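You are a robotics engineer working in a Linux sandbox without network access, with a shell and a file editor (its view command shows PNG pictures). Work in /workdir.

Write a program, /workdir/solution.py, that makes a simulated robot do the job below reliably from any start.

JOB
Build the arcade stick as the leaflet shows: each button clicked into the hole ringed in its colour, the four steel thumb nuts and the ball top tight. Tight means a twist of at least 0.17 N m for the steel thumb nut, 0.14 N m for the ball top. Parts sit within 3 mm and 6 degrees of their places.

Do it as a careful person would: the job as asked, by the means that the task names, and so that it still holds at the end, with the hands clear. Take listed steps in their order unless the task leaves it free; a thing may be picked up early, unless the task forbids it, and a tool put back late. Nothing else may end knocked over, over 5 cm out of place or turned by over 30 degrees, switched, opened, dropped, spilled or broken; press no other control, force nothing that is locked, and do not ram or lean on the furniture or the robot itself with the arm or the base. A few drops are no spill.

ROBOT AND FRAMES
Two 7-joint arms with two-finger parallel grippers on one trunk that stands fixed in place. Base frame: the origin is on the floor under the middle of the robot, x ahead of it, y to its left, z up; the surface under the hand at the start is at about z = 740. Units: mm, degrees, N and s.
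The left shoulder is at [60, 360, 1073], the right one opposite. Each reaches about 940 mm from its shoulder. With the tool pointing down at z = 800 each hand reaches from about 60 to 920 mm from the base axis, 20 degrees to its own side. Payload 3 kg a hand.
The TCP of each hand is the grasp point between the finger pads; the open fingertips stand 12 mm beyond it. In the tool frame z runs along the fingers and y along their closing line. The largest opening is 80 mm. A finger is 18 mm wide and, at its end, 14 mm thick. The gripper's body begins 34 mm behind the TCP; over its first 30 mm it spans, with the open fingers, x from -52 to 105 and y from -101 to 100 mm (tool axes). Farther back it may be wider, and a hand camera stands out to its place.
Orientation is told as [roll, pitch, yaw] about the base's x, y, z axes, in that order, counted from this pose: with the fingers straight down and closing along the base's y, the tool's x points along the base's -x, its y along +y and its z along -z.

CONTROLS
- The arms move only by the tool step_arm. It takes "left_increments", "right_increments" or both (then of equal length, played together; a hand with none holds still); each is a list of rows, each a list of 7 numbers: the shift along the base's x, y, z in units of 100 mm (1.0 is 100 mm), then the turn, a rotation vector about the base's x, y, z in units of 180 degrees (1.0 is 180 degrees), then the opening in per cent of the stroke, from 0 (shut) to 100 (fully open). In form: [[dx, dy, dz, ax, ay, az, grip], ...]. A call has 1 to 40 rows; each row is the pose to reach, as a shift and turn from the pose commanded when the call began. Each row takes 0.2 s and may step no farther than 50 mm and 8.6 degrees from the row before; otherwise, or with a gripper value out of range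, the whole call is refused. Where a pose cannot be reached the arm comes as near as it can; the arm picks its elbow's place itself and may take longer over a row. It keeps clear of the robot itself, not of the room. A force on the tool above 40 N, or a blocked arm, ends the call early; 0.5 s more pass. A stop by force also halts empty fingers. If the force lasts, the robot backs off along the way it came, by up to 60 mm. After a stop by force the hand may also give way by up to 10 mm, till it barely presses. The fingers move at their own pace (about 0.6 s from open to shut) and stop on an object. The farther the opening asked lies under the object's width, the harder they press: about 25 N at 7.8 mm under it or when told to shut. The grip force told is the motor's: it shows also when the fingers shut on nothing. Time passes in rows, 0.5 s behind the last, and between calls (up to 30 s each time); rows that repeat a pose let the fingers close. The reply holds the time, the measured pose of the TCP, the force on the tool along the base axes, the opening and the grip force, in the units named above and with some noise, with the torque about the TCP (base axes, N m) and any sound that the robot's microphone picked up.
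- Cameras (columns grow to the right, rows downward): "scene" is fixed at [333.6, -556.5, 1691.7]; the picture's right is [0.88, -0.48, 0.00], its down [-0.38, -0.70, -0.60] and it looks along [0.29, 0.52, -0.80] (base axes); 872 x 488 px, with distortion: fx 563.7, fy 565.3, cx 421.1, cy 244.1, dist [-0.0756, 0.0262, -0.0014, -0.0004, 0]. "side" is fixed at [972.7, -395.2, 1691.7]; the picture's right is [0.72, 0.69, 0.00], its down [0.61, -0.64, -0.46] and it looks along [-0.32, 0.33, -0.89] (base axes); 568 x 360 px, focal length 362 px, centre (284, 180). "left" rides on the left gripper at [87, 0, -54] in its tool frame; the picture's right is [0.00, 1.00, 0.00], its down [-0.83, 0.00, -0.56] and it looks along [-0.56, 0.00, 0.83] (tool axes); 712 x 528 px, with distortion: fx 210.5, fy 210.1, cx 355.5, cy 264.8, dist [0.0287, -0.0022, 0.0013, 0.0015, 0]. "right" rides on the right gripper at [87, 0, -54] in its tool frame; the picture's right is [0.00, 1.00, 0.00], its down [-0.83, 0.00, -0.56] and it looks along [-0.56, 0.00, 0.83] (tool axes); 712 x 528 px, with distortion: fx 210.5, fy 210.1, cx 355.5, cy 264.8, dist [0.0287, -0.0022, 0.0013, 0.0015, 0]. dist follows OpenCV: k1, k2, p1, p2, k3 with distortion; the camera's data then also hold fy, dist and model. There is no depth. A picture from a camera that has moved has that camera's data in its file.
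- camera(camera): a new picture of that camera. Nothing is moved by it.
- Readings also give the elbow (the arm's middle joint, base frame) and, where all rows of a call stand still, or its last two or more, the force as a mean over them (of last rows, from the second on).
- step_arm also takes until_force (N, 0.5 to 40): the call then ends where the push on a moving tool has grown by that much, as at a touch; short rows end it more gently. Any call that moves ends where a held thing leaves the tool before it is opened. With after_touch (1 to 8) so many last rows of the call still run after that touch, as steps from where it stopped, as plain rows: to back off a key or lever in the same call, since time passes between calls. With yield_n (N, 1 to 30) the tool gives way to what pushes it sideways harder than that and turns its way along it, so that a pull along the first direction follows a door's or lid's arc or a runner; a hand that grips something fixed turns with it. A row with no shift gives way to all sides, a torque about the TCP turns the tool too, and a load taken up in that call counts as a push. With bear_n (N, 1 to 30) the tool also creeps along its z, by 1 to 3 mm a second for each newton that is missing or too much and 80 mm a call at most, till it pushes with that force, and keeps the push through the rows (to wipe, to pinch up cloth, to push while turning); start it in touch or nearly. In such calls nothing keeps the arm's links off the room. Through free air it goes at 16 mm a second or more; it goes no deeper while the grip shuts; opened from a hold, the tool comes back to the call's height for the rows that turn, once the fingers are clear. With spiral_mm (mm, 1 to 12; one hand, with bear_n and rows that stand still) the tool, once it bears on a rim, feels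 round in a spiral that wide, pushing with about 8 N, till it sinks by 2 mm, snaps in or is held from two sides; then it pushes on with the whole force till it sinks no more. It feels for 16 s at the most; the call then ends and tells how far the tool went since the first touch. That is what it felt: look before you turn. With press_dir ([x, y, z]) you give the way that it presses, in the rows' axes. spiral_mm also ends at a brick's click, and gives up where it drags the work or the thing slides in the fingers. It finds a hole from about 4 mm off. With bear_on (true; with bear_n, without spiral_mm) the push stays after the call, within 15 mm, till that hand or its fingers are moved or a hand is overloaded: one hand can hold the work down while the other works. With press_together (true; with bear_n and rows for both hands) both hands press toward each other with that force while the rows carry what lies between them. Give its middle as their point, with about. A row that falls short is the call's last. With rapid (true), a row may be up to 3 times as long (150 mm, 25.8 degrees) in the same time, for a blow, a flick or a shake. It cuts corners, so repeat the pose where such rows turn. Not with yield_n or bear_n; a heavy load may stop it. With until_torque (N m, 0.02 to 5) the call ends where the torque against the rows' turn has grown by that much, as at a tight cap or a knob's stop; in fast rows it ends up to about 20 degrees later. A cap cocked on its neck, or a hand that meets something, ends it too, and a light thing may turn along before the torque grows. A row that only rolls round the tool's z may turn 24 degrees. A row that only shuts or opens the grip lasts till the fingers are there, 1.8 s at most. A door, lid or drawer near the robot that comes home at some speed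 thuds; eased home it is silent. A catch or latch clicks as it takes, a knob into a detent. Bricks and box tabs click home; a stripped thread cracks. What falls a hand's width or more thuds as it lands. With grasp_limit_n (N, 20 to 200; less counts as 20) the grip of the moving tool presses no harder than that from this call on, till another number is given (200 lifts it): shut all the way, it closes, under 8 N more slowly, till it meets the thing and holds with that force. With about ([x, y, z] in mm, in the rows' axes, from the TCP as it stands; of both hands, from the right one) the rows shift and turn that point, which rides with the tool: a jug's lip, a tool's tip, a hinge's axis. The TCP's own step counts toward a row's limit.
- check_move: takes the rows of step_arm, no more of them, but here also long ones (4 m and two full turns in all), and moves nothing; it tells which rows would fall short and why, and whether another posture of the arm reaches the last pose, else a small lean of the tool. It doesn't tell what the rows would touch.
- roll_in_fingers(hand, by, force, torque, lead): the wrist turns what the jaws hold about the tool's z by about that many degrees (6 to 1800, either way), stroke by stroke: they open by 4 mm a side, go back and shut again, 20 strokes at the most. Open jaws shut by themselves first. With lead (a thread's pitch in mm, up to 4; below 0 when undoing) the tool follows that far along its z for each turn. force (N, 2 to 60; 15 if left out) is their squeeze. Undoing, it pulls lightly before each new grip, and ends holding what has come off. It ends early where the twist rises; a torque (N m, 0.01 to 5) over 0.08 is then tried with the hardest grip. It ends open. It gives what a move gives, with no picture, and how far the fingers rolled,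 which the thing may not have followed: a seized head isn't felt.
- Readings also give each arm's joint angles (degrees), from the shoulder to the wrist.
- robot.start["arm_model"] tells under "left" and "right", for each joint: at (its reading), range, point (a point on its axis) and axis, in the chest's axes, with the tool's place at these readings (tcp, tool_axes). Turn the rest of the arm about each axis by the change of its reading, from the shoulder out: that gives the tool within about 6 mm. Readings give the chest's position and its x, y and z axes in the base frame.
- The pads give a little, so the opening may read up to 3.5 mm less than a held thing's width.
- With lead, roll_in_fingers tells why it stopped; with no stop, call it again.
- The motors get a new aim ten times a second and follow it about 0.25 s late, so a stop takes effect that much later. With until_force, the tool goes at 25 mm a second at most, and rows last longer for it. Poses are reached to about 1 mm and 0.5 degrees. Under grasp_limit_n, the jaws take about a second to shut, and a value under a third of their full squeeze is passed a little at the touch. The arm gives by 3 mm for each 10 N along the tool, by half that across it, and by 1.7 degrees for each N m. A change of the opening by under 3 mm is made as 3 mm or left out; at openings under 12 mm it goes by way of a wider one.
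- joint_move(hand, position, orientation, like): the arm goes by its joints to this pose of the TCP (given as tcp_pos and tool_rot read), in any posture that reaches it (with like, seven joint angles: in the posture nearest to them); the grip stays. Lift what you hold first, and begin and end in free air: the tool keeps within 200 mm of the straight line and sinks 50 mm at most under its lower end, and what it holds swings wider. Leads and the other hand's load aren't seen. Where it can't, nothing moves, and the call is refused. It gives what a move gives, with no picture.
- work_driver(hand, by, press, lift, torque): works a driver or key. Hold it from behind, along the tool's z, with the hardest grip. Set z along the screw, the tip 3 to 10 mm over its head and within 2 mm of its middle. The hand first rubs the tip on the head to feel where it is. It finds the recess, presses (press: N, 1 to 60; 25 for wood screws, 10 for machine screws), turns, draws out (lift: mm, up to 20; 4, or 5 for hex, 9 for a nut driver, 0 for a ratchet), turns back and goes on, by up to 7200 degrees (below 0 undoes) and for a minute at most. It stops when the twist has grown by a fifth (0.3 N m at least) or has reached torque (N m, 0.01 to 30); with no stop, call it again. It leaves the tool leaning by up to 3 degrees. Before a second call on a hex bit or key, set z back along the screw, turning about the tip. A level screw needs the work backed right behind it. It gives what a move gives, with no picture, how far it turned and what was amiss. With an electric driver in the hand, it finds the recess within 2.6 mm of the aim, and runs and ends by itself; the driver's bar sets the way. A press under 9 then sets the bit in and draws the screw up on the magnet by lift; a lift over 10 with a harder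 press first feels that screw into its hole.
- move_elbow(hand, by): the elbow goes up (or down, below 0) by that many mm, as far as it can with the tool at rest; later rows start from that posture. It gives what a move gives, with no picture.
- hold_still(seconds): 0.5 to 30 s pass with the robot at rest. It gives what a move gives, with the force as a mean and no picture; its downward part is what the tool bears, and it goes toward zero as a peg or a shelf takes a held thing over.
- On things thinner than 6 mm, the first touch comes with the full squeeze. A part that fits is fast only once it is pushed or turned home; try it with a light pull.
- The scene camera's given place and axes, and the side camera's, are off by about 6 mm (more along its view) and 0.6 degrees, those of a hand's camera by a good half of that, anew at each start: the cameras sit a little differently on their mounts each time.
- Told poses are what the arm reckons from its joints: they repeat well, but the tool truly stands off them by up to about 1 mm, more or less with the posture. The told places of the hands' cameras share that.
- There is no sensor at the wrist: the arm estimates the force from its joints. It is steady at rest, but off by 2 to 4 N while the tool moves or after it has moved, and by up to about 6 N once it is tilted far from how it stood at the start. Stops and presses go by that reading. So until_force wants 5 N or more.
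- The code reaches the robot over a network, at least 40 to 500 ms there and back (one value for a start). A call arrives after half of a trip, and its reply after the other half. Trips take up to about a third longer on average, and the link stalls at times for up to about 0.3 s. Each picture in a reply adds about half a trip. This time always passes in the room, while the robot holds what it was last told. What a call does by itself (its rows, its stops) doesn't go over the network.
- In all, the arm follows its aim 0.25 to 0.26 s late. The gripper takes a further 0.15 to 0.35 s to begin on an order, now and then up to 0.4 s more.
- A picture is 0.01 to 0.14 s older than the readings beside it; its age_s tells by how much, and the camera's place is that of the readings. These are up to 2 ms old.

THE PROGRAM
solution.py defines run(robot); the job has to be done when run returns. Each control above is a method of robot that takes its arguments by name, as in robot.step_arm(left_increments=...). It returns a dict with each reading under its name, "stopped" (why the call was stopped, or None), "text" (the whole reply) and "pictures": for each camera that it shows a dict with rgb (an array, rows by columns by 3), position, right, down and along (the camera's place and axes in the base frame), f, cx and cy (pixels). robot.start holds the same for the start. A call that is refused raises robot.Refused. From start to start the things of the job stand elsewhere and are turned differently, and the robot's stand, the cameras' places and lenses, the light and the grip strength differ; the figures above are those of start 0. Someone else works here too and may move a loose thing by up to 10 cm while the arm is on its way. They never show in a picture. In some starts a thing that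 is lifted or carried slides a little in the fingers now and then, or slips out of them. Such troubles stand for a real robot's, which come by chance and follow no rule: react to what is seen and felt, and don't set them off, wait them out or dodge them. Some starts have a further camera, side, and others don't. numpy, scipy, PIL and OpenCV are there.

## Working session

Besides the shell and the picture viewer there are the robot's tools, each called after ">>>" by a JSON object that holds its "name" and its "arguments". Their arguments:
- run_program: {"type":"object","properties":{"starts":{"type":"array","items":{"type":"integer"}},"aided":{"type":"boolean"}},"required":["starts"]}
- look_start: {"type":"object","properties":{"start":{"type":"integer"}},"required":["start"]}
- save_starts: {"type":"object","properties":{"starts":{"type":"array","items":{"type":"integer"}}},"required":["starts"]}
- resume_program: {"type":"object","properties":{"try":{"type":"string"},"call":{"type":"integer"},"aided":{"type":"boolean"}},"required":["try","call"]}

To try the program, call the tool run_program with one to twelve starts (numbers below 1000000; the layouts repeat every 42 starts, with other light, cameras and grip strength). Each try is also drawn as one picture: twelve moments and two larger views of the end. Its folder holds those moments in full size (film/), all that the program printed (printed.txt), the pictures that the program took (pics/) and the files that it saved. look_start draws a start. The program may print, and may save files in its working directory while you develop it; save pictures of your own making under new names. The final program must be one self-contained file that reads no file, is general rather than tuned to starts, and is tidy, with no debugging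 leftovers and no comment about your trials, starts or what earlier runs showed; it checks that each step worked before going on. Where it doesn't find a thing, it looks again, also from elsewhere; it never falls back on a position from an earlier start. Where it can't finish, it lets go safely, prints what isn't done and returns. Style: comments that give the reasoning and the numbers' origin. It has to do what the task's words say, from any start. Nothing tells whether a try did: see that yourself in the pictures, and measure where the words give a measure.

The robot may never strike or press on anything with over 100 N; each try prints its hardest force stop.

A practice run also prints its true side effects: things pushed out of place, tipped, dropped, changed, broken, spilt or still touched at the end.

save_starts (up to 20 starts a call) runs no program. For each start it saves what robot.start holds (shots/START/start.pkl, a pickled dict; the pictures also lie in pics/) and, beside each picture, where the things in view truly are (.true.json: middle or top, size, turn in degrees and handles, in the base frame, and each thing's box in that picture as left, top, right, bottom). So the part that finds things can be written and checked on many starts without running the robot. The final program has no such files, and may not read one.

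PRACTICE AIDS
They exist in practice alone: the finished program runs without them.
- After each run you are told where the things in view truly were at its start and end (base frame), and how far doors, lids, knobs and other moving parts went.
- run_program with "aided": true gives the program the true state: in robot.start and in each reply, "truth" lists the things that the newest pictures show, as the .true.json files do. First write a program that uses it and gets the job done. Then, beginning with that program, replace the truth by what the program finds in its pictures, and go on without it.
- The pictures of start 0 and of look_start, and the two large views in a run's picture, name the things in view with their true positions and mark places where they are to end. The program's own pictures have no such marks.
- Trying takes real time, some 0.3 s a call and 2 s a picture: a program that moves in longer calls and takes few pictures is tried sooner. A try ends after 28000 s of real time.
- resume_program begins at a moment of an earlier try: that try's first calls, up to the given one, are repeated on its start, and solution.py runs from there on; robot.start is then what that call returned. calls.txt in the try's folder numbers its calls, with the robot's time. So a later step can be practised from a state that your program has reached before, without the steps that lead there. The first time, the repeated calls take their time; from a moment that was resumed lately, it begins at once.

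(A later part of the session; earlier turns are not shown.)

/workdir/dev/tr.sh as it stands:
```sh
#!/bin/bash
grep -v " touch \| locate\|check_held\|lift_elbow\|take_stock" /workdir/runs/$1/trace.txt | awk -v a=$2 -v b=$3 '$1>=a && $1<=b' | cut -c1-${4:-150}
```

```bash
cd /workdir/dev; cat src/g_bench.py
```

```text
# ---------------------------------------------------------------- handling things on the bench

TRAVEL_Z = TABLE_Z + 150    # a carried lever clears the studs, and a carried sleeve the lever
SMALL_PARTS = 35            # none of them stands higher, wherever it has been moved
PARKING_Z = TABLE_Z + 340   # level with the shoulders, where a hand can swing round freely
PEER_Z = TABLE_Z + 110      # the empty fingertips clear the lever's tip by 11 mm
STILL_THERE, CONFIRMED = 0.24, 0.38     # the likeness that a known part has to keep, and that a new finding has to reach

# Where the hands look from, counted from the case: the small parts lie to its right. Each begins
# over bare table, which gives its camera the tint that all colours are judged against.
LOOKS = {"right": [(-220, -100), (-220, -370), (0, -370), (170, -330), (130, -110), (0, -20)],
         "left": [(-220, 130), (20, 290), (130, 130), (20, 20)]}
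SWEEPS = [(-20, -60, 150, 90), (-70, 40, 150, 170), (0, 0, 170, 0)]     # later looks: shift, height and yaw


class Bench:
    """What stands where, and how to see, fetch and put down things without touching others."""

    def __init__(self, robot):
        self.robot = robot
        self.arms = [Arm(robot, "right"), Arm(robot, "left")]
        self.built = []         # the case, and the parts that are in it
        self.fixtures = []      # leaflet, tray and the panel's rest
        self.loose = []
        self.shunned = []       # tool poses at which a grasp has failed
        self.ghosts = []        # findings that a closer look or the fingers have belied
        self.upset = False      # whether anything may have fallen
        self.bare = None        # the map of bare table
        self.turning_x = math.inf       # up to here a hand may turn freely before the leaflet
        self.at_work = None
        self.sweeps = itertools.cycle(SWEEPS)

    # ------------------------------------------------------------ getting about

    def park(self, arm):
        self.route(arm, upright(330, 560 * arm.side, PARKING_Z) @ DOWN, None if arm.held else 80)
        if arm.is_wound_up():
            arm.unwind()

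    def hand_over_to(self, arm):
        """One arm works at a time; the other waits far out on its own side."""
        if self.at_work not in (None, arm):
            self.park(self.at_work)
        self.at_work = arm

    def travel(self, arm, pose, opening=None):
        self.hand_over_to(arm)
        for _ in range(2):
            if arm.is_wound_up():
                self.park(arm)
            self.route(arm, pose, opening)
            if not arm.is_wound_up():
                return

    def detour(self, arm, start, goal):
        """Stops before the case that keep a load from being over it, where it could fall in, for longer than need be."""
        case, (first, last) = self.built[0].pose, (arm.aim_for(end) for end in (start, goal))
        ends = carry(inverse(case), [first[:3], last[:3]])
        lane = [np.array([x, -110, ends[0, 2]]) for x in (-170, np.clip(ends[1, 0], -170, 170), 170)]

        def cost(stops):
            points = np.concatenate([np.linspace(*leg, 30) for leg in itertools.pairwise([ends[0], *stops, ends[1]])])
            return np.linalg.norm(np.diff(points, axis=0), axis=1) @ (1 + 4 * np.all(np.abs(points[1:, :2]) < (150, 88), axis=1))

        stops = min((stops for count in range(3) for stops in itertools.permutations(lane, count)), key=cost)
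        gone = np.cumsum(np.linalg.norm(np.diff([ends[0], *stops, ends[1]], axis=0), axis=1))
        return [tool_pose([*carry(case, stop), *(first + (last - first) * far / gone[-1])[3:]]) for stop, far in zip(stops, gone)]

    def way(self, arm, start, goal, laden=False):
        """Up, back from the leaflet and from the end of the reach, across with the hand about upright, out and down."""
        ends = [at_height(end, max(end[2, 3], TRAVEL_Z)) for end in (start, goal)]
        inner = [straightened(end) if is_steep(end) else end for end in ends]
        reach = REACH - (14 if max(tilt_of(end @ DOWN) for end in inner) < 3 else 110)
        inner = [arm.drawn_in(shift(min(0, self.turning_x - end[0, 3]), 0, 0) @ end, reach) for end in inner]
        inner[1:1] = [arm.drawn_in(stop, reach) for stop in self.detour(arm, *inner)] if laden else []
        return [arm.drawn_in(ends[0], REACH), *inner, arm.drawn_in(ends[1], REACH), goal]

    def free_height(self, arm, tool, obstacles):
        """How high the TCP has to be to travel here. A load is kept low, so that it can't fall far."""
        if arm.held is None:
            return TRAVEL_Z
        load = carry(tool @ arm.held.pose, arm.held.shape.cloud)
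        low, high = load.min(0), load.max(0)
        under = np.all((obstacles > low - 15)[:, :2] & (obstacles < high + 15)[:, :2], axis=1)
        z = tool[2, 3] - low[2] + obstacles[under, 2].max(initial=TABLE_Z + SMALL_PARTS) + 10
        while z < TRAVEL_Z and room(at_height(tool, z), arm.held_width + 2, obstacles) < 8:
            z += 8
        return min(z, TRAVEL_Z)

    def route(self, arm, pose, opening):
        obstacles = skyline(self.others(None)) if arm.held else None
        climb = min(25, self.free_height(arm, arm.pose, obstacles) - arm.aim[2])
        if climb > 1:       # gently out from between things, with the fingers as they are
            arm.move(raised(arm.pose, climb), pace=8)
        arm.lift_elbow()
        way = self.way(arm, arm.pose, pose, arm.held is not None)
        if arm.held and max(arm.aim[2], pose[2, 3]) < PARKING_Z - 50:
            tools = [at_height(arm.pose, TRAVEL_Z)]
            tools += map(tool_pose, arm.rows_to(way[:-1], 24, arm.aim_for(tools[0])))
            heights = maximum_filter1d([self.free_height(arm, tool, obstacles) for tool in tools], 3)
            way = [*map(at_height, tools, heights), pose]
        arm.move(*way, opening=opening, pace=25 if arm.held else 40, rest=1)

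    def peer(self, arm, tool, z, opening=None):
        """A picture from as nearly over a tool's pose as there is room: the camera rides 87 mm before the TCP."""
        obstacles, way = skyline(self.fixtures), unit(tool[:2, 0])
        for back in (87, 65, 45, 0):
            pose = at_height(shift(*-back * way, 0) @ tool, z)
            if arm.held:
                pose = at_height(pose, max(z, self.free_height(arm, pose, skyline(self.others(None)))))
            if back == 0 or (arm.overreach(pose) < 0 and room(pose, 80, obstacles) > 8):
                self.travel(arm, arm.drawn_in(pose, REACH), opening)
                return arm.look()

    # ------------------------------------------------------------ finding things

    def look_from(self, arm, x, y, height, yaw, opening=79):
        pose = arm.drawn_in(upright(max(x, 370), y, TABLE_Z + height, yaw) @ DOWN, REACH - 14)
        twist = arm.twist(pose)
        pose = pose @ turn(0, 0, twist - np.clip(twist, -135, 135))
        while pose[2, 3] < PEER_Z and room(pose, opening, skyline(self.others(None))) < 10:
            pose = raised(pose, 8)
        self.travel(arm, pose, opening)
        return arm.look()

    def find_case(self):
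        views = []
        for y in (-80, 120, -280):
            views += [self.look_from(self.arms[0], x, y, 190, 0) for x in (420, 580)]
            found = find_parts(views, [CASE])
            if found:
                return found[0]
        raise Trouble("no case is to be seen")

    def survey(self):
        """The first look round: finds the case, trues up both cameras on it and maps the bench."""
        for arm in self.arms:
            self.park(arm)
        case, views = self.find_case(), []
        x, y = case.pose[:2, 3]
        for arm in self.arms:
            openings = itertools.cycle((12, 46, 79))    # the pads tell most when seen at several openings
            level = [self.look_from(arm, x + dx, y + dy, 180, 0, next(openings)) for dx, dy in LOOKS[arm.name]]
            turned = [self.look_from(arm, x + dx, y + dy * arm.side, 140, yaw * arm.side, next(openings))
                      for dx, dy, yaw in ((-30, 40, 50), (-30, 40, -80), (70, 90, -165))]   # the last is over the tray
            arm.mount = calibrate(turned + level, case.pose)
            views += turned + level
        self.built = [examine(CASE, case.pose, views)]
        plan = Plan(views)
        leaflet = find_leaflet(plan, self.built[0])
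        if leaflet is None:
            raise Trouble("the leaflet is not to be seen, so the room behind the case is unknown")
        self.fixtures, self.bare = [leaflet], plan.share((TABLE,), [0]) > 0.5
        self.turning_x = carry(leaflet.pose, [-150, 0, 0])[0] - 45
        self.take_stock(views)
        if self.missing():
            self.search()

    def take_stock(self, views):
        """Forgets the loose parts that these views show to be gone, and adds those that they show."""
        for part in list(self.loose):
            screens, near = self.screens(part), [view for view in views if gap(view.camera, part.pose) < 180]
            if best_views(near, part, screens) and examine(part.kind, part.pose, near, 3, screens).likeness < STILL_THERE:
                self.loose.remove(part)
        kinds = self.missing() + [TRAY] * (not self.known(TRAY))
        fallen, plan = [kind for kind in kinds if self.upset and kind not in FLOORS], Plan(views)
        for part in find_parts(views, [kind for kind in kinds if kind not in fallen], self.others(None)):
            (self.fixtures if part.kind is TRAY else self.loose).append(part)
        for kind in fallen:
            self.verify(find_fallen(kind, plan, self.others(None), self.ghosts))

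    def verify(self, findings):
        """Some pose of a part fits the panel's print or a shadow by chance, but not from other sides too.
        So the five likeliest spots are looked at anew, and the findings there are judged by that alone."""
        for _ in range(5):
            if not findings or findings[0].kind not in self.missing():
                return
            first = findings[0]
            alike = [part for part in findings if np.linalg.norm((part.middle - first.middle)[:2]) < 0.7 * first.kind.size[0]]
            findings = [part for part in findings if part not in alike]
            floor, size = floor_under(self.others(None), *first.middle[:2]), np.ptp(first.shape.cloud, axis=0).max()
            views = self.look_round(*first.middle[:2], floor - TABLE_Z + size + 40, (10, -100))
            seen = max((examine(part.kind, part.pose, views, 3, self.screens(part)) for part in alike[:8]), key=lambda part: part.likeness)
            (self.loose if seen.likeness > CONFIRMED else self.ghosts).append(seen)

    def missing(self):
        return [kind for kind in KINDS if kind is not TRAY and kind.count > sum(part.kind is kind for part in self.others(None))]

    def look_round(self, x, y, height, yaws):
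        arm = next(arm for arm in [self.at_work, *self.arms] if y * arm.side > -200)
        return [self.look_from(arm, min(x, self.turning_x), y, height, yaw * arm.side) for yaw in yaws]

    def seek(self, x, y):
        """Looks from three sides at a place where something may have fallen, and farther if it isn't there.
        What isn't found might be knocked over later, so the work waits for that."""
        self.upset = True
        self.take_stock(self.look_round(x, y, 140, (60, -45, -150)))
        for _ in range(2):
            if self.missing():
                self.search()

    def search(self):
        """Looks over the whole bench anew, from other places and sides each time."""
        (x, y), (dx, dy, height, yaw) = self.built[0].pose[:2, 3], next(self.sweeps)
        self.take_stock([self.look_from(arm, x + u + dx, y + v - dy * arm.side, height, -yaw * arm.side)
                         for arm in self.arms for u, v in LOOKS[arm.name]])

    def stock(self, kind):
        """The loose parts of a kind. While there is none it searches."""
        for searches in itertools.count():
            parts = [part for part in self.loose if part.kind is kind]
            if parts:
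                return parts
            if searches == len(SWEEPS):
                raise Impasse(f"no loose {kind.name} is to be seen")
            self.search()
            self.upset = True

    def others(self, part):
        return [other for other in self.built + self.fixtures + self.loose if other is not part]

    def screens(self, part):
        """The things near a part that may hide some of it."""
        return [other for other in self.others(part) if other.kind not in (TRAY, LEAFLET, PANEL_REST)
                and gap(other.pose, part.pose) < 70 + (other.kind.size[0] + part.kind.size[0]) / 2]

    def follow(self, part, views, reach):
        """Brings a loose part's pose up to date from close pictures. Gives whether it is about where it was."""
        poses = [part.pose]
        if part.kind is NUT and self.upset and tilt_of(part.pose) < 10:     # upside down it looks much the same from afar
            poses.append(part.pose @ shift(0, 0, NUT_TOP) @ turn(180, 0, 0))
        seen = max((examine(part.kind, pose, views, reach, self.screens(part)) for pose in poses), key=lambda seen: seen.likeness)
        if seen.likeness < STILL_THERE:
            self.loose.remove(part)
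            self.ghosts.append(part)
            self.loose += find_parts(views, [part.kind], self.others(None))
            if part.kind in self.missing():
                self.seek(*part.middle[:2])
            return False
        moved, part.pose = carry(inverse(part.pose) @ seen.pose, part.shape.cloud) - part.shape.cloud, seen.pose
        return np.linalg.norm(moved, axis=1).max() < 6

    # ------------------------------------------------------------ picking up and putting down

    def best_grasp(self, parts, targets=None, ignored=()):
        """The cheapest grasp that gets one of these parts to one of the targets, or with none to a free spot."""
        errands = []
        for part in parts:
            others = [other for other in self.others(part) if other not in ignored]
            # Lying flat, the washer is taken with the fingertips pressed 1 mm onto its floor, which is no obstacle then.
            sunk = floor_under(others, *part.middle[:2]) + 1.4 - part.pose[2, 3]
            if part.kind is WASHER and 0 < sunk < 5:
                part.pose = raised(part.pose, sunk)
            planner = Planner(self.arms, part, others, self.shunned, self.way_out(part))
            found = (planner.errands(planner.grips(), targets) if targets
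                     else planner.errands(planner.pinches(), self.free_places(part)))
            errands += [(grasp, planner) for grasp in found]
        errands.sort(key=lambda pair: pair[0].cost + 0.3 * (pair[0].arm is not self.at_work))
        for count, grasp in enumerate(grasp for grasp, planner in errands if planner.has_way(grasp)):
            arm, end = grasp.arm, raised(grasp.target @ grasp.hold, 4)
            self.hand_over_to(arm)
            if count == 2 or arm.is_wound_up():     # the posture that the arm is in may be what hinders it
                self.park(arm)
            if arm.can_follow(self.way(arm, arm.pose, grasp.tool) + self.way(arm, grasp.tool, end, True)):
                return grasp
        return None

    def free_places(self, part):
        """The roomiest piece of bare table before the case, where both arms reach, at twelve yaws."""
        obstacles, (x, y) = skyline(self.others(part))[::3, :2], self.built[0].pose[:2, 3]
        spots = grid(x + span(-230, -150, 20), span(-200, 200, 20))
        margin = cv2.distanceTransform(self.bare.astype(np.uint8), cv2.DIST_L2, 3) * CELL
        cells = np.round((spots - [MAP_X[0], MAP_Y[0]]) / CELL).astype(int)
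        free = np.minimum(margin[tuple(cells.T)] + 30, [np.linalg.norm(obstacles - spot, axis=1).min() for spot in spots])
        spot = spots[np.argmax(np.minimum(free, 120) - 0.1 * np.abs(spots[:, 1]))]
        return [upright(*spot, TABLE_Z, yaw) for yaw in range(0, 360, 30)]

    def known(self, kind):
        return next((part for part in self.others(None) if part.kind is kind), None)

    def peg(self):
        """The top of the washer's peg. The washer on it shows its place better than the tray does."""
        tray, washer = self.known(TRAY), self.known(WASHER)
        if washer and washer.pose[2, 3] > TABLE_Z + 12:
            return washer.pose[:3, 3] + 6 * UP
        return carry(tray.pose, WASHER_PEG) if tray else np.zeros(3)

    def way_out(self, part):
        """The level shift that draws the board clear of the washer, which a straight lift might fling off."""
        if part.kind is not BOARD:
            return np.eye(4)
        cloud, way = (carry(part.pose, part.shape.cloud) - self.peg())[:, :2], unit((part.pose[:3, 3] - self.peg())[:2])
        return next(shift(*far * way, 0) for far in itertools.count(0, 6) if np.linalg.norm(cloud + far * way, axis=1).min() > 21)

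    def is_wedged(self, part):
        """Whether the peg stands in the board's outline, or so near that the washer is jammed under the connector."""
        x, y, z = carry(inverse(part.pose), self.peg())
        return part.kind is BOARD and abs(x) < 42 and -29 < y < 20 and 3 < z < 11

    def next_grasp(self, kind, targets):
        """A grasp that mounts a part; else one that sets it aside, or first what is in its way."""
        parts = self.stock(kind)
        # One that has toppled or lies on the case comes first: it might roll off, or be in the way.
        parts = [part for part in parts if tilt_of(part.pose) > 10 or self.built[0].covers(part.middle)] or parts
        grasp = self.best_grasp(parts, targets)
        for part in parts:
            grasp = grasp or self.best_grasp([part])
        if grasp is None:
            wish = self.best_grasp(parts[:1], ignored=self.loose)
            if wish:
                grasp = self.best_grasp([min((other for other in self.loose if other is not wish.part),
                                             key=lambda other: room(wish.tool, wish.opening, skyline([other])))])
        if grasp is None:
            self.loose = [part for part in self.loose if part not in parts]     # it may have been seen wrongly
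            raise Trouble(f"there is no way to grasp the {kind.name}")
        return grasp

    def fetch(self, kind, targets):
        """Takes up a part so that it can be set in at one of the targets. Gives the grasp."""
        for _ in range(8):
            grasp = self.next_grasp(kind, targets)
            if self.pick(grasp):
                if grasp.mounts:
                    return grasp
                self.put_down(grasp.arm, grasp.target @ grasp.hold, grasp.opening)
        raise Trouble(f"the {kind.name} can't be got into a good grip")

    def pick(self, grasp):
        """Gives False, with the hand empty, where the part isn't as the grasp was planned for."""
        arm, part, planned = grasp.arm, grasp.part, grasp.tool
        views = [self.peer(arm, straightened(planned) if is_steep(planned) else planned, PEER_Z, grasp.opening)]
        if not self.follow(part, views, 8):
            return False
        # The second picture, from just over the part, crosses the first and so fixes its height too.
        standoff = shift(0, 0, -grasp.standoff)
        over = shift(*grasp.tool[:3, 3] - planned[:3, 3]) @ planned @ standoff
        arm.move(arm.drawn_in(at_height(over, max(PEER_Z, over[2, 3])), REACH), over, pace=20, rest=2)
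        views.append(arm.look())
        if not self.follow(part, views, 2):
            return False
        if self.is_wedged(part):
            raise Impasse("the board is jammed with the washer on its peg, and must not be forced")
        # A pinch keeps the slant that was checked for room; a grip has to match the part's.
        tool = grasp.tool if grasp.mounts else shift(*grasp.tool[:3, 3] - planned[:3, 3]) @ planned
        width = self.clasp(grasp, tool)
        self.loose.remove(part)
        view = arm.look()
        arm.held, arm.held_width = Part(part.kind, inverse(view.tool) @ part.pose), width
        if grasp.mounts:
            arm.held.pose[1, 3] = inverse(grasp.hold)[1, 3]     # the fingers have drawn it to their middle
            self.fit_held(arm, view, (1, 0.4, 0.1, 0.1, 0.1, 2 if part.kind.size[1] else 0), 6 if part.kind is PANEL else 3)
        if gap(self.way_out(part), np.eye(4)) > 0:
            arm.move(raised(self.way_out(part) @ arm.pose, 1), pace=3)
        return True

    def clasp(self, grasp, tool):
        """Goes the last stretch along the fingers and shuts them. Gives their width."""
        arm, name = grasp.arm, grasp.part.kind.name
        self.shunned.append(tool)
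        arm.settle(tool @ shift(0, 0, -grasp.standoff))
        if arm.touch(tool, pace=2) > 3:
            raise Trouble(f"the fingers met something on their way down to the {name}")
        width = arm.grip(0)
        if width < 1:
            self.loose.remove(grasp.part)
            self.ghosts.append(grasp.part)
        if abs(width - grasp.width) > (2 if grasp.mounts else 3.5):
            raise Trouble(f"the fingers read {width:.1f} mm on the {name}")
        self.shunned.pop()
        return width

    def fit_held(self, arm, view, spread, reach=3):
        held = arm.held
        held.pose, held.score = fit(held.shape, held.pose, [view.from_tool()], spread, reach)

    def let_go(self, arm, opening):
        part, arm.held = Part(arm.held.kind, arm.told() @ arm.held.pose), None
        arm.move(at_height(arm.pose, arm.told()[2, 3] + 0.5), opening=opening, rest=3)
        return part

    def put_down(self, arm, tool, opening, foot=TABLE_Z):
        self.travel(arm, raised(tool, 45))
        arm.move(raised(tool, 16), pace=8)
        arm.touch(raised(tool, -8))
        part = self.let_go(arm, opening)
        if tilt_of(part.pose) < 15:
            self.loose.append(Part(part.kind, upright(*part.pose[:2, 3], foot, yaw_of(part.pose))))
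        elif part.kind is BALL:
            self.loose.append(part)
        else:
            self.seek(*part.middle[:2])

    def back_out(self, arm):
        """Rises over everything before it goes anywhere: what it holds may be on the shaft. Where that is caught, it lets go."""
        for _ in range(2):
            if arm.held is None:
                arm.grip(min(80, max(arm.opening, float(arm.read("grip_width")) + 8)))
            if arm.rise(TRAVEL_Z):
                return
            arm.held = None
        raise Impasse(f"the {arm.name} hand is caught")

    def unload(self, arm):
        """Empties the hand without harm: the panel goes back on its rest, anything else to a free spot."""
        self.back_out(arm)
        rest = self.known(PANEL_REST)
        if arm.held is None:
            return
        if arm.held.kind is PANEL and rest:
            self.put_down(arm, rest.pose @ inverse(arm.held.pose), arm.held_width + 10, rest.pose[2, 3])
        else:
            hold, opening = inverse(arm.held.pose), round(arm.held_width + 10)
            lie, _ = best_lie(arm.held.shape, hold, opening)
            tools = [place @ lie @ hold for place in self.free_places(arm.held)]
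            self.put_down(arm, min(tools, key=lambda tool: abs(arm.twist(tool))), opening)
```

```bash
cd /workdir/dev; cat src/f_plan.py; cat src/b_models.py
```

```text
# ---------------------------------------------------------------- choosing grasps

ANY_YAW = tuple(range(0, 360, 15))
SOME_LEAN = tuple(range(-20, 21, 5))


@dataclasses.dataclass
class Grip:
    """A way to hold a part that lets it be set in."""
    place: tuple            # the TCP in the part's frame
    width: float            # what the shut fingers read
    opening: float          # the opening to go down with, and to let go
    yaws: tuple = ANY_YAW
    leans: tuple = (0,)     # about the closing line, for reach or room

    def hold(self, yaw, lean):
        """The tool in the part's frame. It leans about a point 5 mm up the pads, and rises
        where a finger's corner would come down on what lies under the part."""
        x, y, z = self.place
        angle, floor = math.radians(abs(lean)), min(z - TIP, 3)
        pivot = max(z - TIP + 5, floor + 5 * math.cos(angle) + 9 * math.sin(angle))
        return upright(x, y, pivot, yaw) @ turn(0, lean, 0) @ shift(0, 0, TIP - 5) @ DOWN


GRIPS = {
    # The board is too thin for a sure hold, so it is taken by its long connector: at the ends, or at the sides.
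    BOARD: [Grip((0, -14.5, 15), 43.2, 54, (90, 270), SOME_LEAN), Grip((-5, -12.5, 15), 6.3, 18, (0, 180), SOME_LEAN)],
    LEVER: [Grip((0, 0, 62), 8.8, 26, leans=SOME_LEAN)],
    # The web between two holes at the panel's middle: off its rest, or off the table.
    PANEL: [Grip((0.85, -5.25, z), 20, 32, (58, 238)) for z in (4, 12.6)],
    NUT: [Grip((0, 0, 13.2), 21.3, 32)],
    # Held by its plunger, a button is pushed home by the fingertips on its flange.
    SMALL_BUTTON: [Grip((0, 0, 37), 18, 25)],
    **{kind: [Grip((0, 0, 37), 23.2, 30)] for kind in BUTTONS.values()},
    SLEEVE: [Grip((0, 0, 32), 12.8, 24, leans=SOME_LEAN)],
    WASHER: [Grip((0, 0, 9), 36.4, 48, leans=SOME_LEAN), Grip((0, 0, 11), 36.4, 48)],   # off its peg, or off a floor
    BALL: [Grip((0, 0, 19.7), 31.9, 44)],
}

# The gripper's rounded body in four steps, the block on its back, the camera in two, and the wrist.
HAND = [Box(-15, 15, -93, 93, -100, -34), Box(-18, 18, -102, 102, -100, -38), Box(-24, 24, -104, 104, -100, -48),
        Box(-32, 32, -104, 104, -100, -64), Box(-53, 0, -21, 21, -100, -45), Box(74, 98, -16, 16, -100, -49),
        Box(0, 106, -16, 16, -130, -58), Box(-80, 80, -80, 80, -300, -100)]
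LEAST_ROOM = 2.0        # twice the usual error of a found part
MOST_DROP = 4.0         # a part may be let go this far over the table, where the fingertips reach below it
BARRED = 100.0          # a cost that no usable grasp comes near


def skyline(parts):
    """The highest point of these parts over every 2 mm cell: all that a hand from above can meet."""
    points = np.concatenate([carry(part.pose, part.shape.cloud) for part in parts])
    points = points[np.argsort(-points[:, 2])]
    return points[np.unique(np.round(points[:, :2] / 2) @ [1, 10000], return_index=True)[1]]


def corners(tool, boxes):
    return carry(tool, np.concatenate([box.corners for box in boxes]))


def lowest(tool, boxes):
    return corners(tool, boxes)[:, 2].min()


def alike(pose, other):
    return gap(pose, other) < 25 and np.linalg.norm(rotvec_of(inverse(other) @ pose)) < 25


def room(tool, opening, obstacles):
    """The least gap between the gripper and the table or obstacles, up to 25 mm.

    The fingertips may come right down to what lies under them. The body is given 3 mm extra,
    since the things that it passes over are known less well.
    """
    fingers, local = finger_boxes(opening), carry(inverse(tool), obstacles)
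    local = local[(local[:, 2] < TIP + 0.3) & (np.abs(local[:, :2]).max(1) < 131)]
    near = local[(np.abs(local[:, 0]) < 34) & (np.abs(local[:, 1]) < opening / 2 + 52)]
    high = local[local[:, 2] < -6]
    return min(*(box.distance(near).min(initial=25) for box in fingers),
               *(box.distance(high).min(initial=28) - 3 for box in HAND),
               lowest(tool, HAND) - TABLE_Z, 10 * (lowest(tool, fingers) - TABLE_Z + 0.5))


def pinch(cloud, tool):
    """What the fingers get hold of when they shut on a cloud of points with the tool about here.

    Gives the tool centred on it, the width, and a flaw that is 0 for a square hold at the
    pads' middle and 3 or more where the thing might squirt out or be missed.
    """
    local = carry(inverse(tool), cloud)
    swept = local[(np.abs(local[:, 0]) < 10.5) & (local[:, 2] > -6.5) & (local[:, 2] < TIP + 1)]
    sure = swept[(np.abs(swept[:, 0]) < 7.5) & (swept[:, 2] > -3.5) & (swept[:, 2] < TIP - 2.5)]
    if len(sure) < 2 or np.ptp(sure[:, 1]) < 5:
        return tool, 0.0, math.inf
    low, high = sure[:, 1].min(), sure[:, 1].max()
    sides = [sure[np.abs(sure[:, 1] - face) < 1][:, ::2] for face in (low, high)]       # where each pad touches
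    askew = np.linalg.norm(sides[0][:, None] - sides[1], axis=2).min() / (high - low)
    astray = max(np.linalg.norm(side.mean(0) - [0, 3]) for side in sides)
    flaw = 8 * askew + (np.ptp(swept[:, 1]) - (high - low)) + (astray / 5) ** 2
    return tool @ shift(0, (low + high) / 2, 0), high - low, flaw


# Which way is up in the tool's frame, for the leans and rolls with which a part may be put down.
UPS = np.array([turn(roll, 0, 0)[:3, :3] @ turn(0, lean, 0)[:3, :3] @ -UP
                for lean in range(-60, 61, 5) for roll in range(-20, 21, 5)])


def best_lie(shape, hold, opening):
    """How a part that is held so is best laid on the plane z = 0, and at what cost. It should
    stand, or fall on its foot when let go; where the hand can't turn that far, it comes nearer to that."""
    ups = np.vstack([UP, UPS @ hold[:3, :3].T])
    floor = (shape.cloud @ ups.T).min(0)
    body, tips = ((corners(hold, boxes) @ ups.T).min(0) - floor for boxes in (HAND, finger_boxes(opening)))
    tilts, slants = (np.degrees(np.arccos(np.clip(ups @ axis, -1, 1))) for axis in (UP, -hold[:3, 2]))
    costs = (np.where(tilts < shape.steady, 5 * tilts / shape.steady, 10 + tilts / 5) + slants / 20
             + np.maximum(-tips, 0) / 2 + BARRED * ((tips < -MOST_DROP) | (body < 6)))
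    best = costs.argmin()
    return shape.laid(turn(*unit(np.cross(ups[best], UP)) * tilts[best])), costs[best]


@dataclasses.dataclass
class Grasp:
    cost: float
    arm: Arm
    part: Part
    hold: np.ndarray        # the tool in the part's frame
    width: float
    opening: float
    mounts: bool            # a Grip; other grasps only take the part to a better spot
    lie: np.ndarray         # how the part is put down, in the frame of its place
    target: np.ndarray = None

    @property
    def tool(self):
        return self.part.pose @ self.hold

    @property
    def standoff(self):
        """How far back along its z the tool has the fingertips 10 mm clear of the part."""
        local = carry(inverse(self.hold), self.part.shape.cloud)
        return TIP + 10 - local[np.abs(local[:, 0]) < 15, 2].min()


class Planner:
    """Rates ways to take a part by reach and room. shunned: tool poses at which a grasp has failed."""

    def __init__(self, arms, part, others, shunned, way_out=np.eye(4)):
        self.arms, self.part, self.shunned, self.way_out = arms, part, shunned, way_out
        self.obstacles, self.known = skyline(others), {}
        away = np.linalg.norm((self.obstacles - part.middle)[:, :2], axis=1)
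        # The hand comes from above and can't get under anything, so what stands close by is filled downward.
        below = np.concatenate([self.obstacles[away < 80] - depth * UP for depth in (12, 25, 37)])
        self.nearby = np.concatenate([self.obstacles[away < 220], below[below[:, 2] > part.middle[2] - 8]])

    def cost(self, arm, tool, opening, obstacles):
        """Under BARRED where the pose will do; beyond that it still tells how much is amiss."""
        amiss = arm.overreach(tool)
        if amiss > 12:
            return math.inf
        space, stretch, twist = room(tool, opening, obstacles), arm.stretch(tool), abs(arm.twist(tool))
        amiss = max(amiss, 0) + max(LEAST_ROOM - space, 0)
        return (10 / max(space, LEAST_ROOM) + max(0, stretch - 660) / 30 + 0.3 * (twist / YAW_PLAY) ** 4
                + max(0, twist - 135) / 10 + (BARRED + amiss) * (amiss > 0))

    def rated(self, arm, hold, width, opening, extra, lie=None):
        tool = self.part.pose @ hold
        cost = self.cost(arm, tool, opening, self.nearby) + extra + 3 * sum(alike(tool, bad) for bad in self.shunned)
        if cost < BARRED and gap(self.way_out, np.eye(4)) > 0:
            cost += self.cost(arm, self.way_out @ tool, width + 2, self.nearby)
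        return Grasp(cost, arm, self.part, hold, width, opening, lie is None, np.eye(4) if lie is None else lie)

    def grips(self):
        for (rank, grip), arm in itertools.product(enumerate(GRIPS[self.part.kind]), self.arms):
            for yaw, lean in itertools.product(grip.yaws, grip.leans):
                yield self.rated(arm, grip.hold(yaw, lean), grip.width, grip.opening, rank + abs(lean) / 6)

    def pinches(self):
        """Any hold will do to set a part aside. Holds are drawn at random, and the best are varied.

        A hold is the pads' middle, and the hand's yaw, its lean about the closing line and its roll.
        """
        chance, cloud = np.random.default_rng(len(self.shunned)), carry(self.part.pose, self.part.shape.cloud)
        back, tried = inverse(self.part.pose), []

        def rate(draw):
            tool = upright(*draw[:4]) @ turn(0, draw[4], 0) @ turn(draw[5], 0, 0) @ shift(0, 0, 3) @ DOWN
            arms = [arm for arm in self.arms if arm.overreach(tool) < 30]
            tool, width, flaw = pinch(cloud, tool) if arms else (tool, 0, math.inf)
            if flaw < 8 and width < 68:
                lie, extra = best_lie(self.part.shape, back @ tool, round(width + 9))
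                extra += (flaw + BARRED * (flaw > 3) + abs(draw[4]) / 20 + abs(draw[5]) / 6
                          + np.linalg.norm(tool[:2, 3] - cloud[:, :2].mean(0)) / 25)
                tried.extend((self.rated(arm, back @ tool, width - 0.8, round(width + 9), extra, lie), draw) for arm in arms)

        for _ in range(5000):
            rate(np.array([*chance.choice(cloud) + chance.normal(0, 2, 3), chance.uniform(0, 360),
                           chance.uniform(-50, 55), chance.normal(0, 12)]))
        for scale in (1, 1, 0.7, 0.7, 0.4, 0.4):
            for _, draw in sorted(tried, key=lambda pair: pair[0].cost)[:40] * 6:
                rate(draw + scale * chance.normal(0, [2, 2, 1.5, 6, 5, 4]))
        return [grasp for grasp, _ in tried]

    def errands(self, grasps, places):
        """The best of these grasps, each with the two targets that suit its arm best."""
        for grasp in sorted(grasps, key=lambda grasp: grasp.cost)[:80]:
            # A part that is set aside has to end otherwise than it lay, or nothing is gained.
            targets = [target for target in (place @ grasp.lie for place in places)
                       if grasp.cost < BARRED and (grasp.mounts or not alike(target, self.part.pose))]
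            for more, k in sorted((self.end_cost(grasp, target @ grasp.hold), k) for k, target in enumerate(targets))[:2]:
                if more < BARRED:
                    yield dataclasses.replace(grasp, cost=grasp.cost + more, target=targets[k])

    def end_cost(self, grasp, tool):
        drop = min(MOST_DROP, max(0, TABLE_Z - lowest(tool, finger_boxes(grasp.opening))))
        key = grasp.arm.name, grasp.opening, (np.round(tool, 2) + 0.0).tobytes()
            self.known[key] = self.cost(grasp.arm, raised(tool, drop), grasp.opening, self.obstacles) + drop / 2

    def has_way(self, grasp):
        """Whether the hand also has room on its way down to the part, up with it and down to the target."""
        ways = [grasp.tool @ shift(0, 0, -grasp.standoff * share) for share in (0.5, 1)]
        ways += [raised(end, z) for end in (ways[1], self.way_out @ grasp.tool, grasp.target @ grasp.hold) for z in (12, 25, 50)]
        return all(room(tool, grasp.opening, self.obstacles) >= LEAST_ROOM for tool in ways)


# ---------------------------------------------------------------- the parts
# Sizes measured on the kit. Each frame has its origin under the part's middle, z up.

STUDS = [(x, y) for x in (-112, 112) for y in (-67, 67)]
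LEVER_HOLE = (-76, -4)
BIG_HOLES = [(-18, 8), (-18, -30), (20, 20), (20, -18), (58, 20), (58, -18), (96, 14), (96, -24)]
SMALL_HOLES = [(-8, 58), (26, 58)]
RIM_Z = 46.0          # top of the case's walls, on which the panel lies
PANEL_TOP = 4.0
STUD_TOP = 58.5
PITCH = 1.0           # of the studs' threads and the lever's
SHAFT_TOP = 81.0      # tip of the lever's thread over its own foot
NUT_TOP = 12.8
BALL_MIDDLE = 16.0
WASHER_PEG = (-66, 0, 22)       # its top, on the tray


def case_shape():
    walls = [Box(-125, 125, side * 77, side * 80, 0, RIM_Z) for side in (-1, 1)]
    walls += [Box(side * 122, side * 125, -80, 80, 0, RIM_Z) for side in (-1, 1)]
    posts = [Box(x / 112 * 102, x / 112 * 122, y / 67 * 57, y / 67 * 77, 0, RIM_Z) for x, y in STUDS]
    studs = [Cylinder(3, RIM_Z, STUD_TOP, x, y) for x, y in STUDS]
    marks = [rectangle(-125, 125, -80, 80, RIM_Z), rectangle(4, 86, -24, 14, 6.4)]     # rim, grey plate
    marks += [circle(x, -5, 14.3, 5) for x in (12, 78)]           # the board's standoffs
    return Shape(walls + posts + studs + [Box(-122, 122, -77, 77, 0, 6)], marks, drawn=studs)


def panel_shape():
    marks = [circle(x, y, PANEL_TOP, 18) for x, y in BIG_HOLES]     # the coloured rings
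    marks += [circle(x, y, PANEL_TOP, 11.8) for x, y in SMALL_HOLES + [LEVER_HOLE]]
    marks += [circle(x, y, PANEL_TOP, 3.5) for x, y in STUDS]
    marks.append(rectangle(-142, 142, -80, 80, PANEL_TOP))
    return Shape([Box(-142, 142, -80, 80, 0, PANEL_TOP)], marks, drawn=[])


def button_shape(body, flange, plunger):
    """Body, flange and plunger, with their rounded rims where pictures show them; the top is at 30."""
    return Shape([Cylinder(body, 0.9, 22.6, taper=1.5), Cylinder(flange, 22.6, 24), Cylinder(plunger, 24, 29)])


def tray_shape():
    """The wooden tray, with pegs for the washer and the sleeve and two rails for the board."""
    props = [Cylinder(5, 6, 22, -66), Cylinder(3.3, 6, 21, -22), Box(22, 27, -12, 12, 6, 15), Box(64, 69, -12, 12, 6, 15)]
    return Shape([Box(-95, 95, -35, 35, 0, 6)] + props, [rectangle(-95, 95, -35, 35, 6)], drawn=props)


def rest_shape():
    """Two blocks and a flat bar between them, in the frame of the panel that lies on them."""
    return Shape([Box(side * 115, side * 129, -56, 56, -26, 0) for side in (-1, 1)] + [Box(-116, 116, -17, 17, -26, -20)])


def board_shape():
    """The circuit board with its USB socket and its long connector."""
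    sockets = [(10, 21.8, 1.7, 17.2, 12), (-22, 22, -15.8, -9, 10)]
    solids = [Box(-40, 40, -18, 18, 0, 1.7)] + [Box(*plan, 1.7, top) for *plan, top in sockets]
    marks = [circle(-33, 0, 1.7, 1.9), circle(33, 0, 1.7, 2.9)] + [rectangle(*socket) for socket in sockets]
    return Shape(solids, marks, drawn=solids[:1])


def lever_shape():
    """A box of switches between two plates, the collar, the shaft and its thread."""
    solids = [Box(-28, 28, -28, 28, 0, 25.5), Cylinder(10.5, 25.5, 33), Cylinder(4.5, 33, 73), Cylinder(3, 73, SHAFT_TOP)]
    return Shape(solids, [rectangle(-28, 28, -28, 28, z) for z in (0, 3, 25.5)], drawn=solids[2:])


TABLE, RED, YELLOW, BLUE, DARK, PALE, WOOD, UNSEEN = range(8)       # kinds of colour in a picture


@dataclasses.dataclass(eq=False)
class Kind:
    name: str
    count: int
    shape: Shape
    colours: tuple      # what its pixels look like; the first is the commonest
    size: tuple         # length and width seen from above; no width for a round thing
    levels: tuple       # heights over its foot that its body fills
    feet: tuple = (0,)  # heights over the table at which it may be found
    tilts: tuple = (0,)     # in which it may come to rest after a fall


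def button_kind(name, colour):
    levels = (25,) if colour == PALE else (10, 23)      # a white one's sides take on the table's tint
    return Kind(name + " button", 2, button_shape(14.6, 16.5, 12.2), (colour,), (31, 0), levels, tilts=(0, 81, 180))


CASE = Kind("case", 1, case_shape(), (DARK, PALE), (250, 160), (4, 44))
PANEL = Kind("panel", 1, panel_shape(), (PALE, DARK), (284, 160), (4,), feet=(26, 0))
TRAY = Kind("tray", 1, tray_shape(), (WOOD, DARK, BLUE), (190, 70), (6,))
BOARD = Kind("board", 1, board_shape(), (BLUE, PALE, DARK), (80, 36), (2,), feet=(2, 9, 16))
LEVER = Kind("lever", 1, lever_shape(), (PALE, DARK), (56, 56), (10, 25), tilts=(0, 90, 115, 130))
NUT = Kind("thumb nut", 4, Shape([Cylinder(6.8, 0, 3.8), Cylinder(11, 3.8, NUT_TOP)], [circle(0, 0, z, 3) for z in (0, NUT_TOP)]),
           (PALE, DARK), (22, 0), (7, 12), tilts=(0, 90, 180))
SLEEVE = Kind("sleeve", 1, Shape([Cylinder(6.6, 0, 34.8)], [circle(0, 0, 34.8, 4.7)]), (DARK,), (13.5, 0), (10, 30),
              feet=(0, 6), tilts=(0, 90))
WASHER = Kind("washer", 1, Shape([Cylinder(19, 0, 2)], [circle(0, 0, 2, 7.3)]), (DARK,), (38, 0), (2,), feet=(16, 6, 0))
BALL = Kind("ball top", 1, Shape([Sphere(16.85, BALL_MIDDLE)]), (RED,), (34, 0), (16,))
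SMALL_BUTTON = Kind("black button", 2, button_shape(11.6, 13.5, 9.4), (DARK,), (25, 0), (10, 23), tilts=(0, 81, 180))
BUTTONS = {colour: button_kind(name, colour)
           for name, colour in (("red", RED), ("yellow", YELLOW), ("blue", BLUE), ("white", PALE))}
LEAFLET = Kind("leaflet", 1, Shape([Box(-150, 150, -210, 210, -2, 0)], [rectangle(-150, 150, -210, 210, 0)], drawn=[]),
               (PALE,), (310, 420), (0,))
PANEL_REST = Kind("panel's rest", 1, rest_shape(), (DARK,), (0, 0), (0,))
KINDS = [CASE, PANEL, TRAY, BOARD, LEVER, *BUTTONS.values(), SMALL_BUTTON, BALL, NUT, SLEEVE, WASHER]
FLOORS = {CASE: 6.0, PANEL: PANEL_TOP, TRAY: 6.0}       # level faces on which other things may lie


@dataclasses.dataclass(eq=False)
class Part:
    kind: Kind
    pose: np.ndarray
    score: float = 1.0      # how well its edges and its colour were seen
    edges: float = 1.0      # the edges alone

    @property
    def likeness(self):
        """The score for a second look. Colour counts for less in it, since shiny faces mirror what is round them."""
        return math.sqrt(self.score * self.edges)

    @property
    def shape(self):
        return self.kind.shape

    @property
    def middle(self):
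        return carry(self.pose, self.shape.cloud.mean(0))

    def covers(self, point):
        """Whether a point lies over or under it."""
        (x, y, _), (length, width) = np.abs(carry(inverse(self.pose), point)), self.kind.size
        return (x < length / 2 and y < width / 2) if width else math.hypot(x, y) < length / 2 + 3


def floor_under(parts, x, y):
    return max((part.pose[2, 3] + FLOORS[part.kind] for part in parts
                if part.kind in FLOORS and part.covers((x, y, TABLE_Z))), default=TABLE_Z)


# ---------------------------------------------------------------- the gripper, in the tool's frame

TIP = 12.0      # the fingertips stand this far beyond the TCP


@functools.lru_cache(maxsize=64)
def finger_boxes(opening):
    """Each finger is 14 thick at its pad and flares to 26 on its way up to the body."""
    half = opening / 2
    return [Box(-9, 9, side * (half + inner), side * (half + outer), z0, z1) for side in (-1, 1)
            for inner, outer, z0, z1 in ((0, 14.3, -5.2, TIP), (6, 19, -11, -5.2), (10, 23, -17, -11), (12, 26.3, -36, -17))]


def finger_shape(opening):
    """What hides things from the hand's camera, which sees a pad end 9.6 beyond the TCP."""
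    boxes = copy.deepcopy(finger_boxes(opening))
    for box in boxes:
        box.high[2] = min(box.high[2], 9.6)
    return Shape(boxes + [Box(-60, 33, -102, 102, -120, -37)])


def pad_shape(opening):
    """The dark pads' clearest edges: toward the finger, at the tip and at the far upper corner."""
    edges = [((8.4, 1.5, 9.6), (8.4, 8, 9.6)), ((8.4, 9.4, -4), (8.4, 9.4, 8.5)),
             ((-7.5, 8, -5.8), (7.5, 8, -5.8)), ((-8.4, 1.5, -5.8), (-8.4, 7.5, -5.8))]
    ends = np.array(edges) + [0, opening / 2, 0]
    return Shape([], [line(*pair * [1, side, 1]) for pair in ends for side in (-1, 1)])
```

```bash
cd /workdir/dev; ls /workdir; ls /workdir/*083* 2>/dev/null | head -30; cat build.py; cat fl.py; cat jh.py
```

```text
dev
pics
runs
shots
solution.py
start0
tl.py
import glob,sys
s=''.join(open(f).read() for f in sorted(glob.glob('/workdir/dev/src/*.py')))
a=sys.argv[1:]
if a[:1]!=['final']:
    src=(glob.glob(f'/workdir/runs/{a[0]}')[0],int(a[1])) if len(a)>1 and a[0]!='-' else (None,0)
    s+=open('/workdir/dev/debug.py').read().replace("exec(open('/workdir/dev/traces.py').read())",open('/workdir/dev/traces.py').read())+f'\nRESUME={src!r}\n'
    if len(a)>2: s+=open(a[2]).read()
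compile(s,'solution.py','exec'); open('/workdir/solution.py','w').write(s); print(len(s.split('\n')),'lines')
import pickle,sys
L=pickle.load(open(f'../runs/{sys.argv[1]}/log.pkl','rb'))
for i in range(int(sys.argv[2]),int(sys.argv[3])):
    n,k,r=L[i]; h=next((x for x in ('left','right') if x+'_increments' in k or k.get('hand')==x),None)
    if h and r.get(h+'_tcp_pos'): print(i,n[:4],len(k.get(h+'_increments',[])),r[h+'_tcp_pos'],r[h+'_tool_rot'],'F',r[h+'_contact_force'],'w',r[h+'_grip_width'],r.get('heard') or '',(r.get('stopped') or '')[:90])
import pickle,sys
L=pickle.load(open(f'../runs/{sys.argv[1]}/log.pkl','rb')); h=sys.argv[4] if len(sys.argv)>4 else 'right'
for i in range(int(sys.argv[2]),int(sys.argv[3])):
    n,k,r=L[i]
    if n=='check_move': print(i,r['text'][:200])
    elif r.get(h+'_tcp_pos'): print(i,n[:4],[round(x) for x in r[h+'_tcp_pos']],[round(x) for x in r[h+'_tool_rot']],[round(x) for x in r[h+'_joint angles']],round(r[h+'_elbow'][2]),'OOR' if 'out of reach' in r['text'] else '')
```

```bash
cd /workdir/dev; cp -r src src_083; ./tr.sh 083_start124 255 300 200 | head -80; python3 fl.py 083_start124 258 285
```

```text
258 547s start_thread (1,) [ 0.22 -0.35  7.05] F[-1.1 -0.3  4.5] []
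262 566s start_thread (3.8,) [ 0.12 -0.55  6.75] F[-2.5  0.   5.7] []
266 588s start_thread (5.5,) [-1.18  0.65  6.75] F[-3.8 -2.2  5.6] []
268 595s screw TROUBLE the thumb nut does not take its thread
268 595s mount TROUBLE the thumb nut does not take its thread
285 661s verify thumb nut first [662.  64. 805.]t1 s0.61 L0.73 NO YES [661.  64. 805.]t1 s0.68 L0.80
285 661s recover done
286 661s best_grasp thumb nut mounting=True right cost 1.1 w21.3 at (661.4,64.4,811.6) y75.1 t1.3 to (661.1,63.4,802.7) y90.3 t0.0
289 666s follow (661.7,65.2,798.3) y0.1 t1.3 0.40 e0.53 True
291 668s follow (661.7,65.1,797.3) y0.1 t1.3 0.43 e0.58 True
294 673s pick TROUBLE the fingers met something on their way down to the thumb nut
294 673s mount TROUBLE the fingers met something on their way down to the thumb nut
258 step 24 [661.4, 63.2, 810.4] [0.5, -0.6, -130.5] F [-1.1, -0.3, 4.5] w 21.0  
259 step 15 [662.2, 62.9, 810.7] [0.3, -1.0, -70.1] F [2.6, 2.0, 1.1] w 21.0  
260 step 14 [661.3, 63.0, 810.3] [0.7, -0.9, -130.8] F [-1.4, -0.2, -0.1] w 21.0  
261 step 40 [661.3, 63.1, 810.1] [0.3, -0.7, -130.6] F [-4.8, -5.4, 7.2] w 21.0  
262 step 12 [661.3, 63.0, 810.1] [0.3, -0.4, -130.5] F [-2.5, 0.0, 5.7] w 21.0  
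263 step 15 [662.4, 62.9, 810.5] [0.6, -0.7, -69.8] F [3.0, -1.1, 3.5] w 21.0  
264 step 14 [661.4, 63.2, 810.2] [0.5, -0.5, -130.6] F [2.0, 0.2, -1.8] w 21.0  
265 step 40 [662.0, 63.5, 810.3] [0.5, -0.2, -130.3] F [10.2, 4.1, 0.3] w 21.0  
266 step 31 [660.0, 64.2, 810.1] [0.3, -0.4, -130.3] F [-3.8, -2.2, 5.6] w 21.0  
267 step 15 [660.9, 63.7, 810.6] [0.5, -0.6, -69.9] F [3.4, 1.8, 0.6] w 21.0  
268 step 14 [660.0, 64.2, 810.2] [0.6, -0.6, -130.3] F [0.8, 1.1, 0.2] w 21.0  
269 step 16 [659.0, 62.4, 819.8] [0.7, -1.1, -130.7] F [4.4, 6.4, -10.8] w 21.0  stopped in row 6 (right hand): the force on the tool changed by as much as was asked; the 
270 step 4 [658.5, 62.5, 820.1] [0.7, -1.1, -130.6] F [-0.1, -0.3, 0.0] w 29.1  
271 step 15 [659.0, 61.3, 893.3] [0.7, -1.1, -130.7] F [1.6, 2.0, 0.2] w 29.1  
272 step 37 [659.7, 63.1, 883.1] [0.0, 0.3, -54.6] F [0.8, 0.7, -1.8] w 78.9  
274 step 2 [659.7, 63.2, 893.1] [0.0, 0.3, -54.6] F [0.5, 0.6, -2.4] w 78.9  
275 step 14 [659.6, 62.6, 883.5] [-0.2, 0.0, 45.1] F [2.0, 2.3, 1.2] w 78.9  
277 step 2 [659.9, 63.6, 893.2] [-0.2, -0.1, 45.1] F [0.6, 1.8, -0.5] w 78.9  
278 step 15 [659.6, 63.2, 883.5] [-0.2, 0.2, 150.2] F [0.6, 0.7, 1.1] w 78.9  
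280 step 2 [659.4, 63.2, 893.2] [-0.2, 0.2, 150.1] F [1.4, 1.0, -2.3] w 78.9  
281 step 22 [661.0, 62.8, 854.7] [0.1, 0.1, -9.9] F [1.4, 1.9, -0.9] w 78.9  
283 step 4 [661.3, 63.0, 879.5] [0.1, 0.1, -9.8] F [-0.5, 2.2, -1.1] w 78.9  
284 step 17 [661.1, 62.6, 854.5] [0.0, 0.1, 100.3] F [-0.6, 2.0, -0.9] w 78.9  
```

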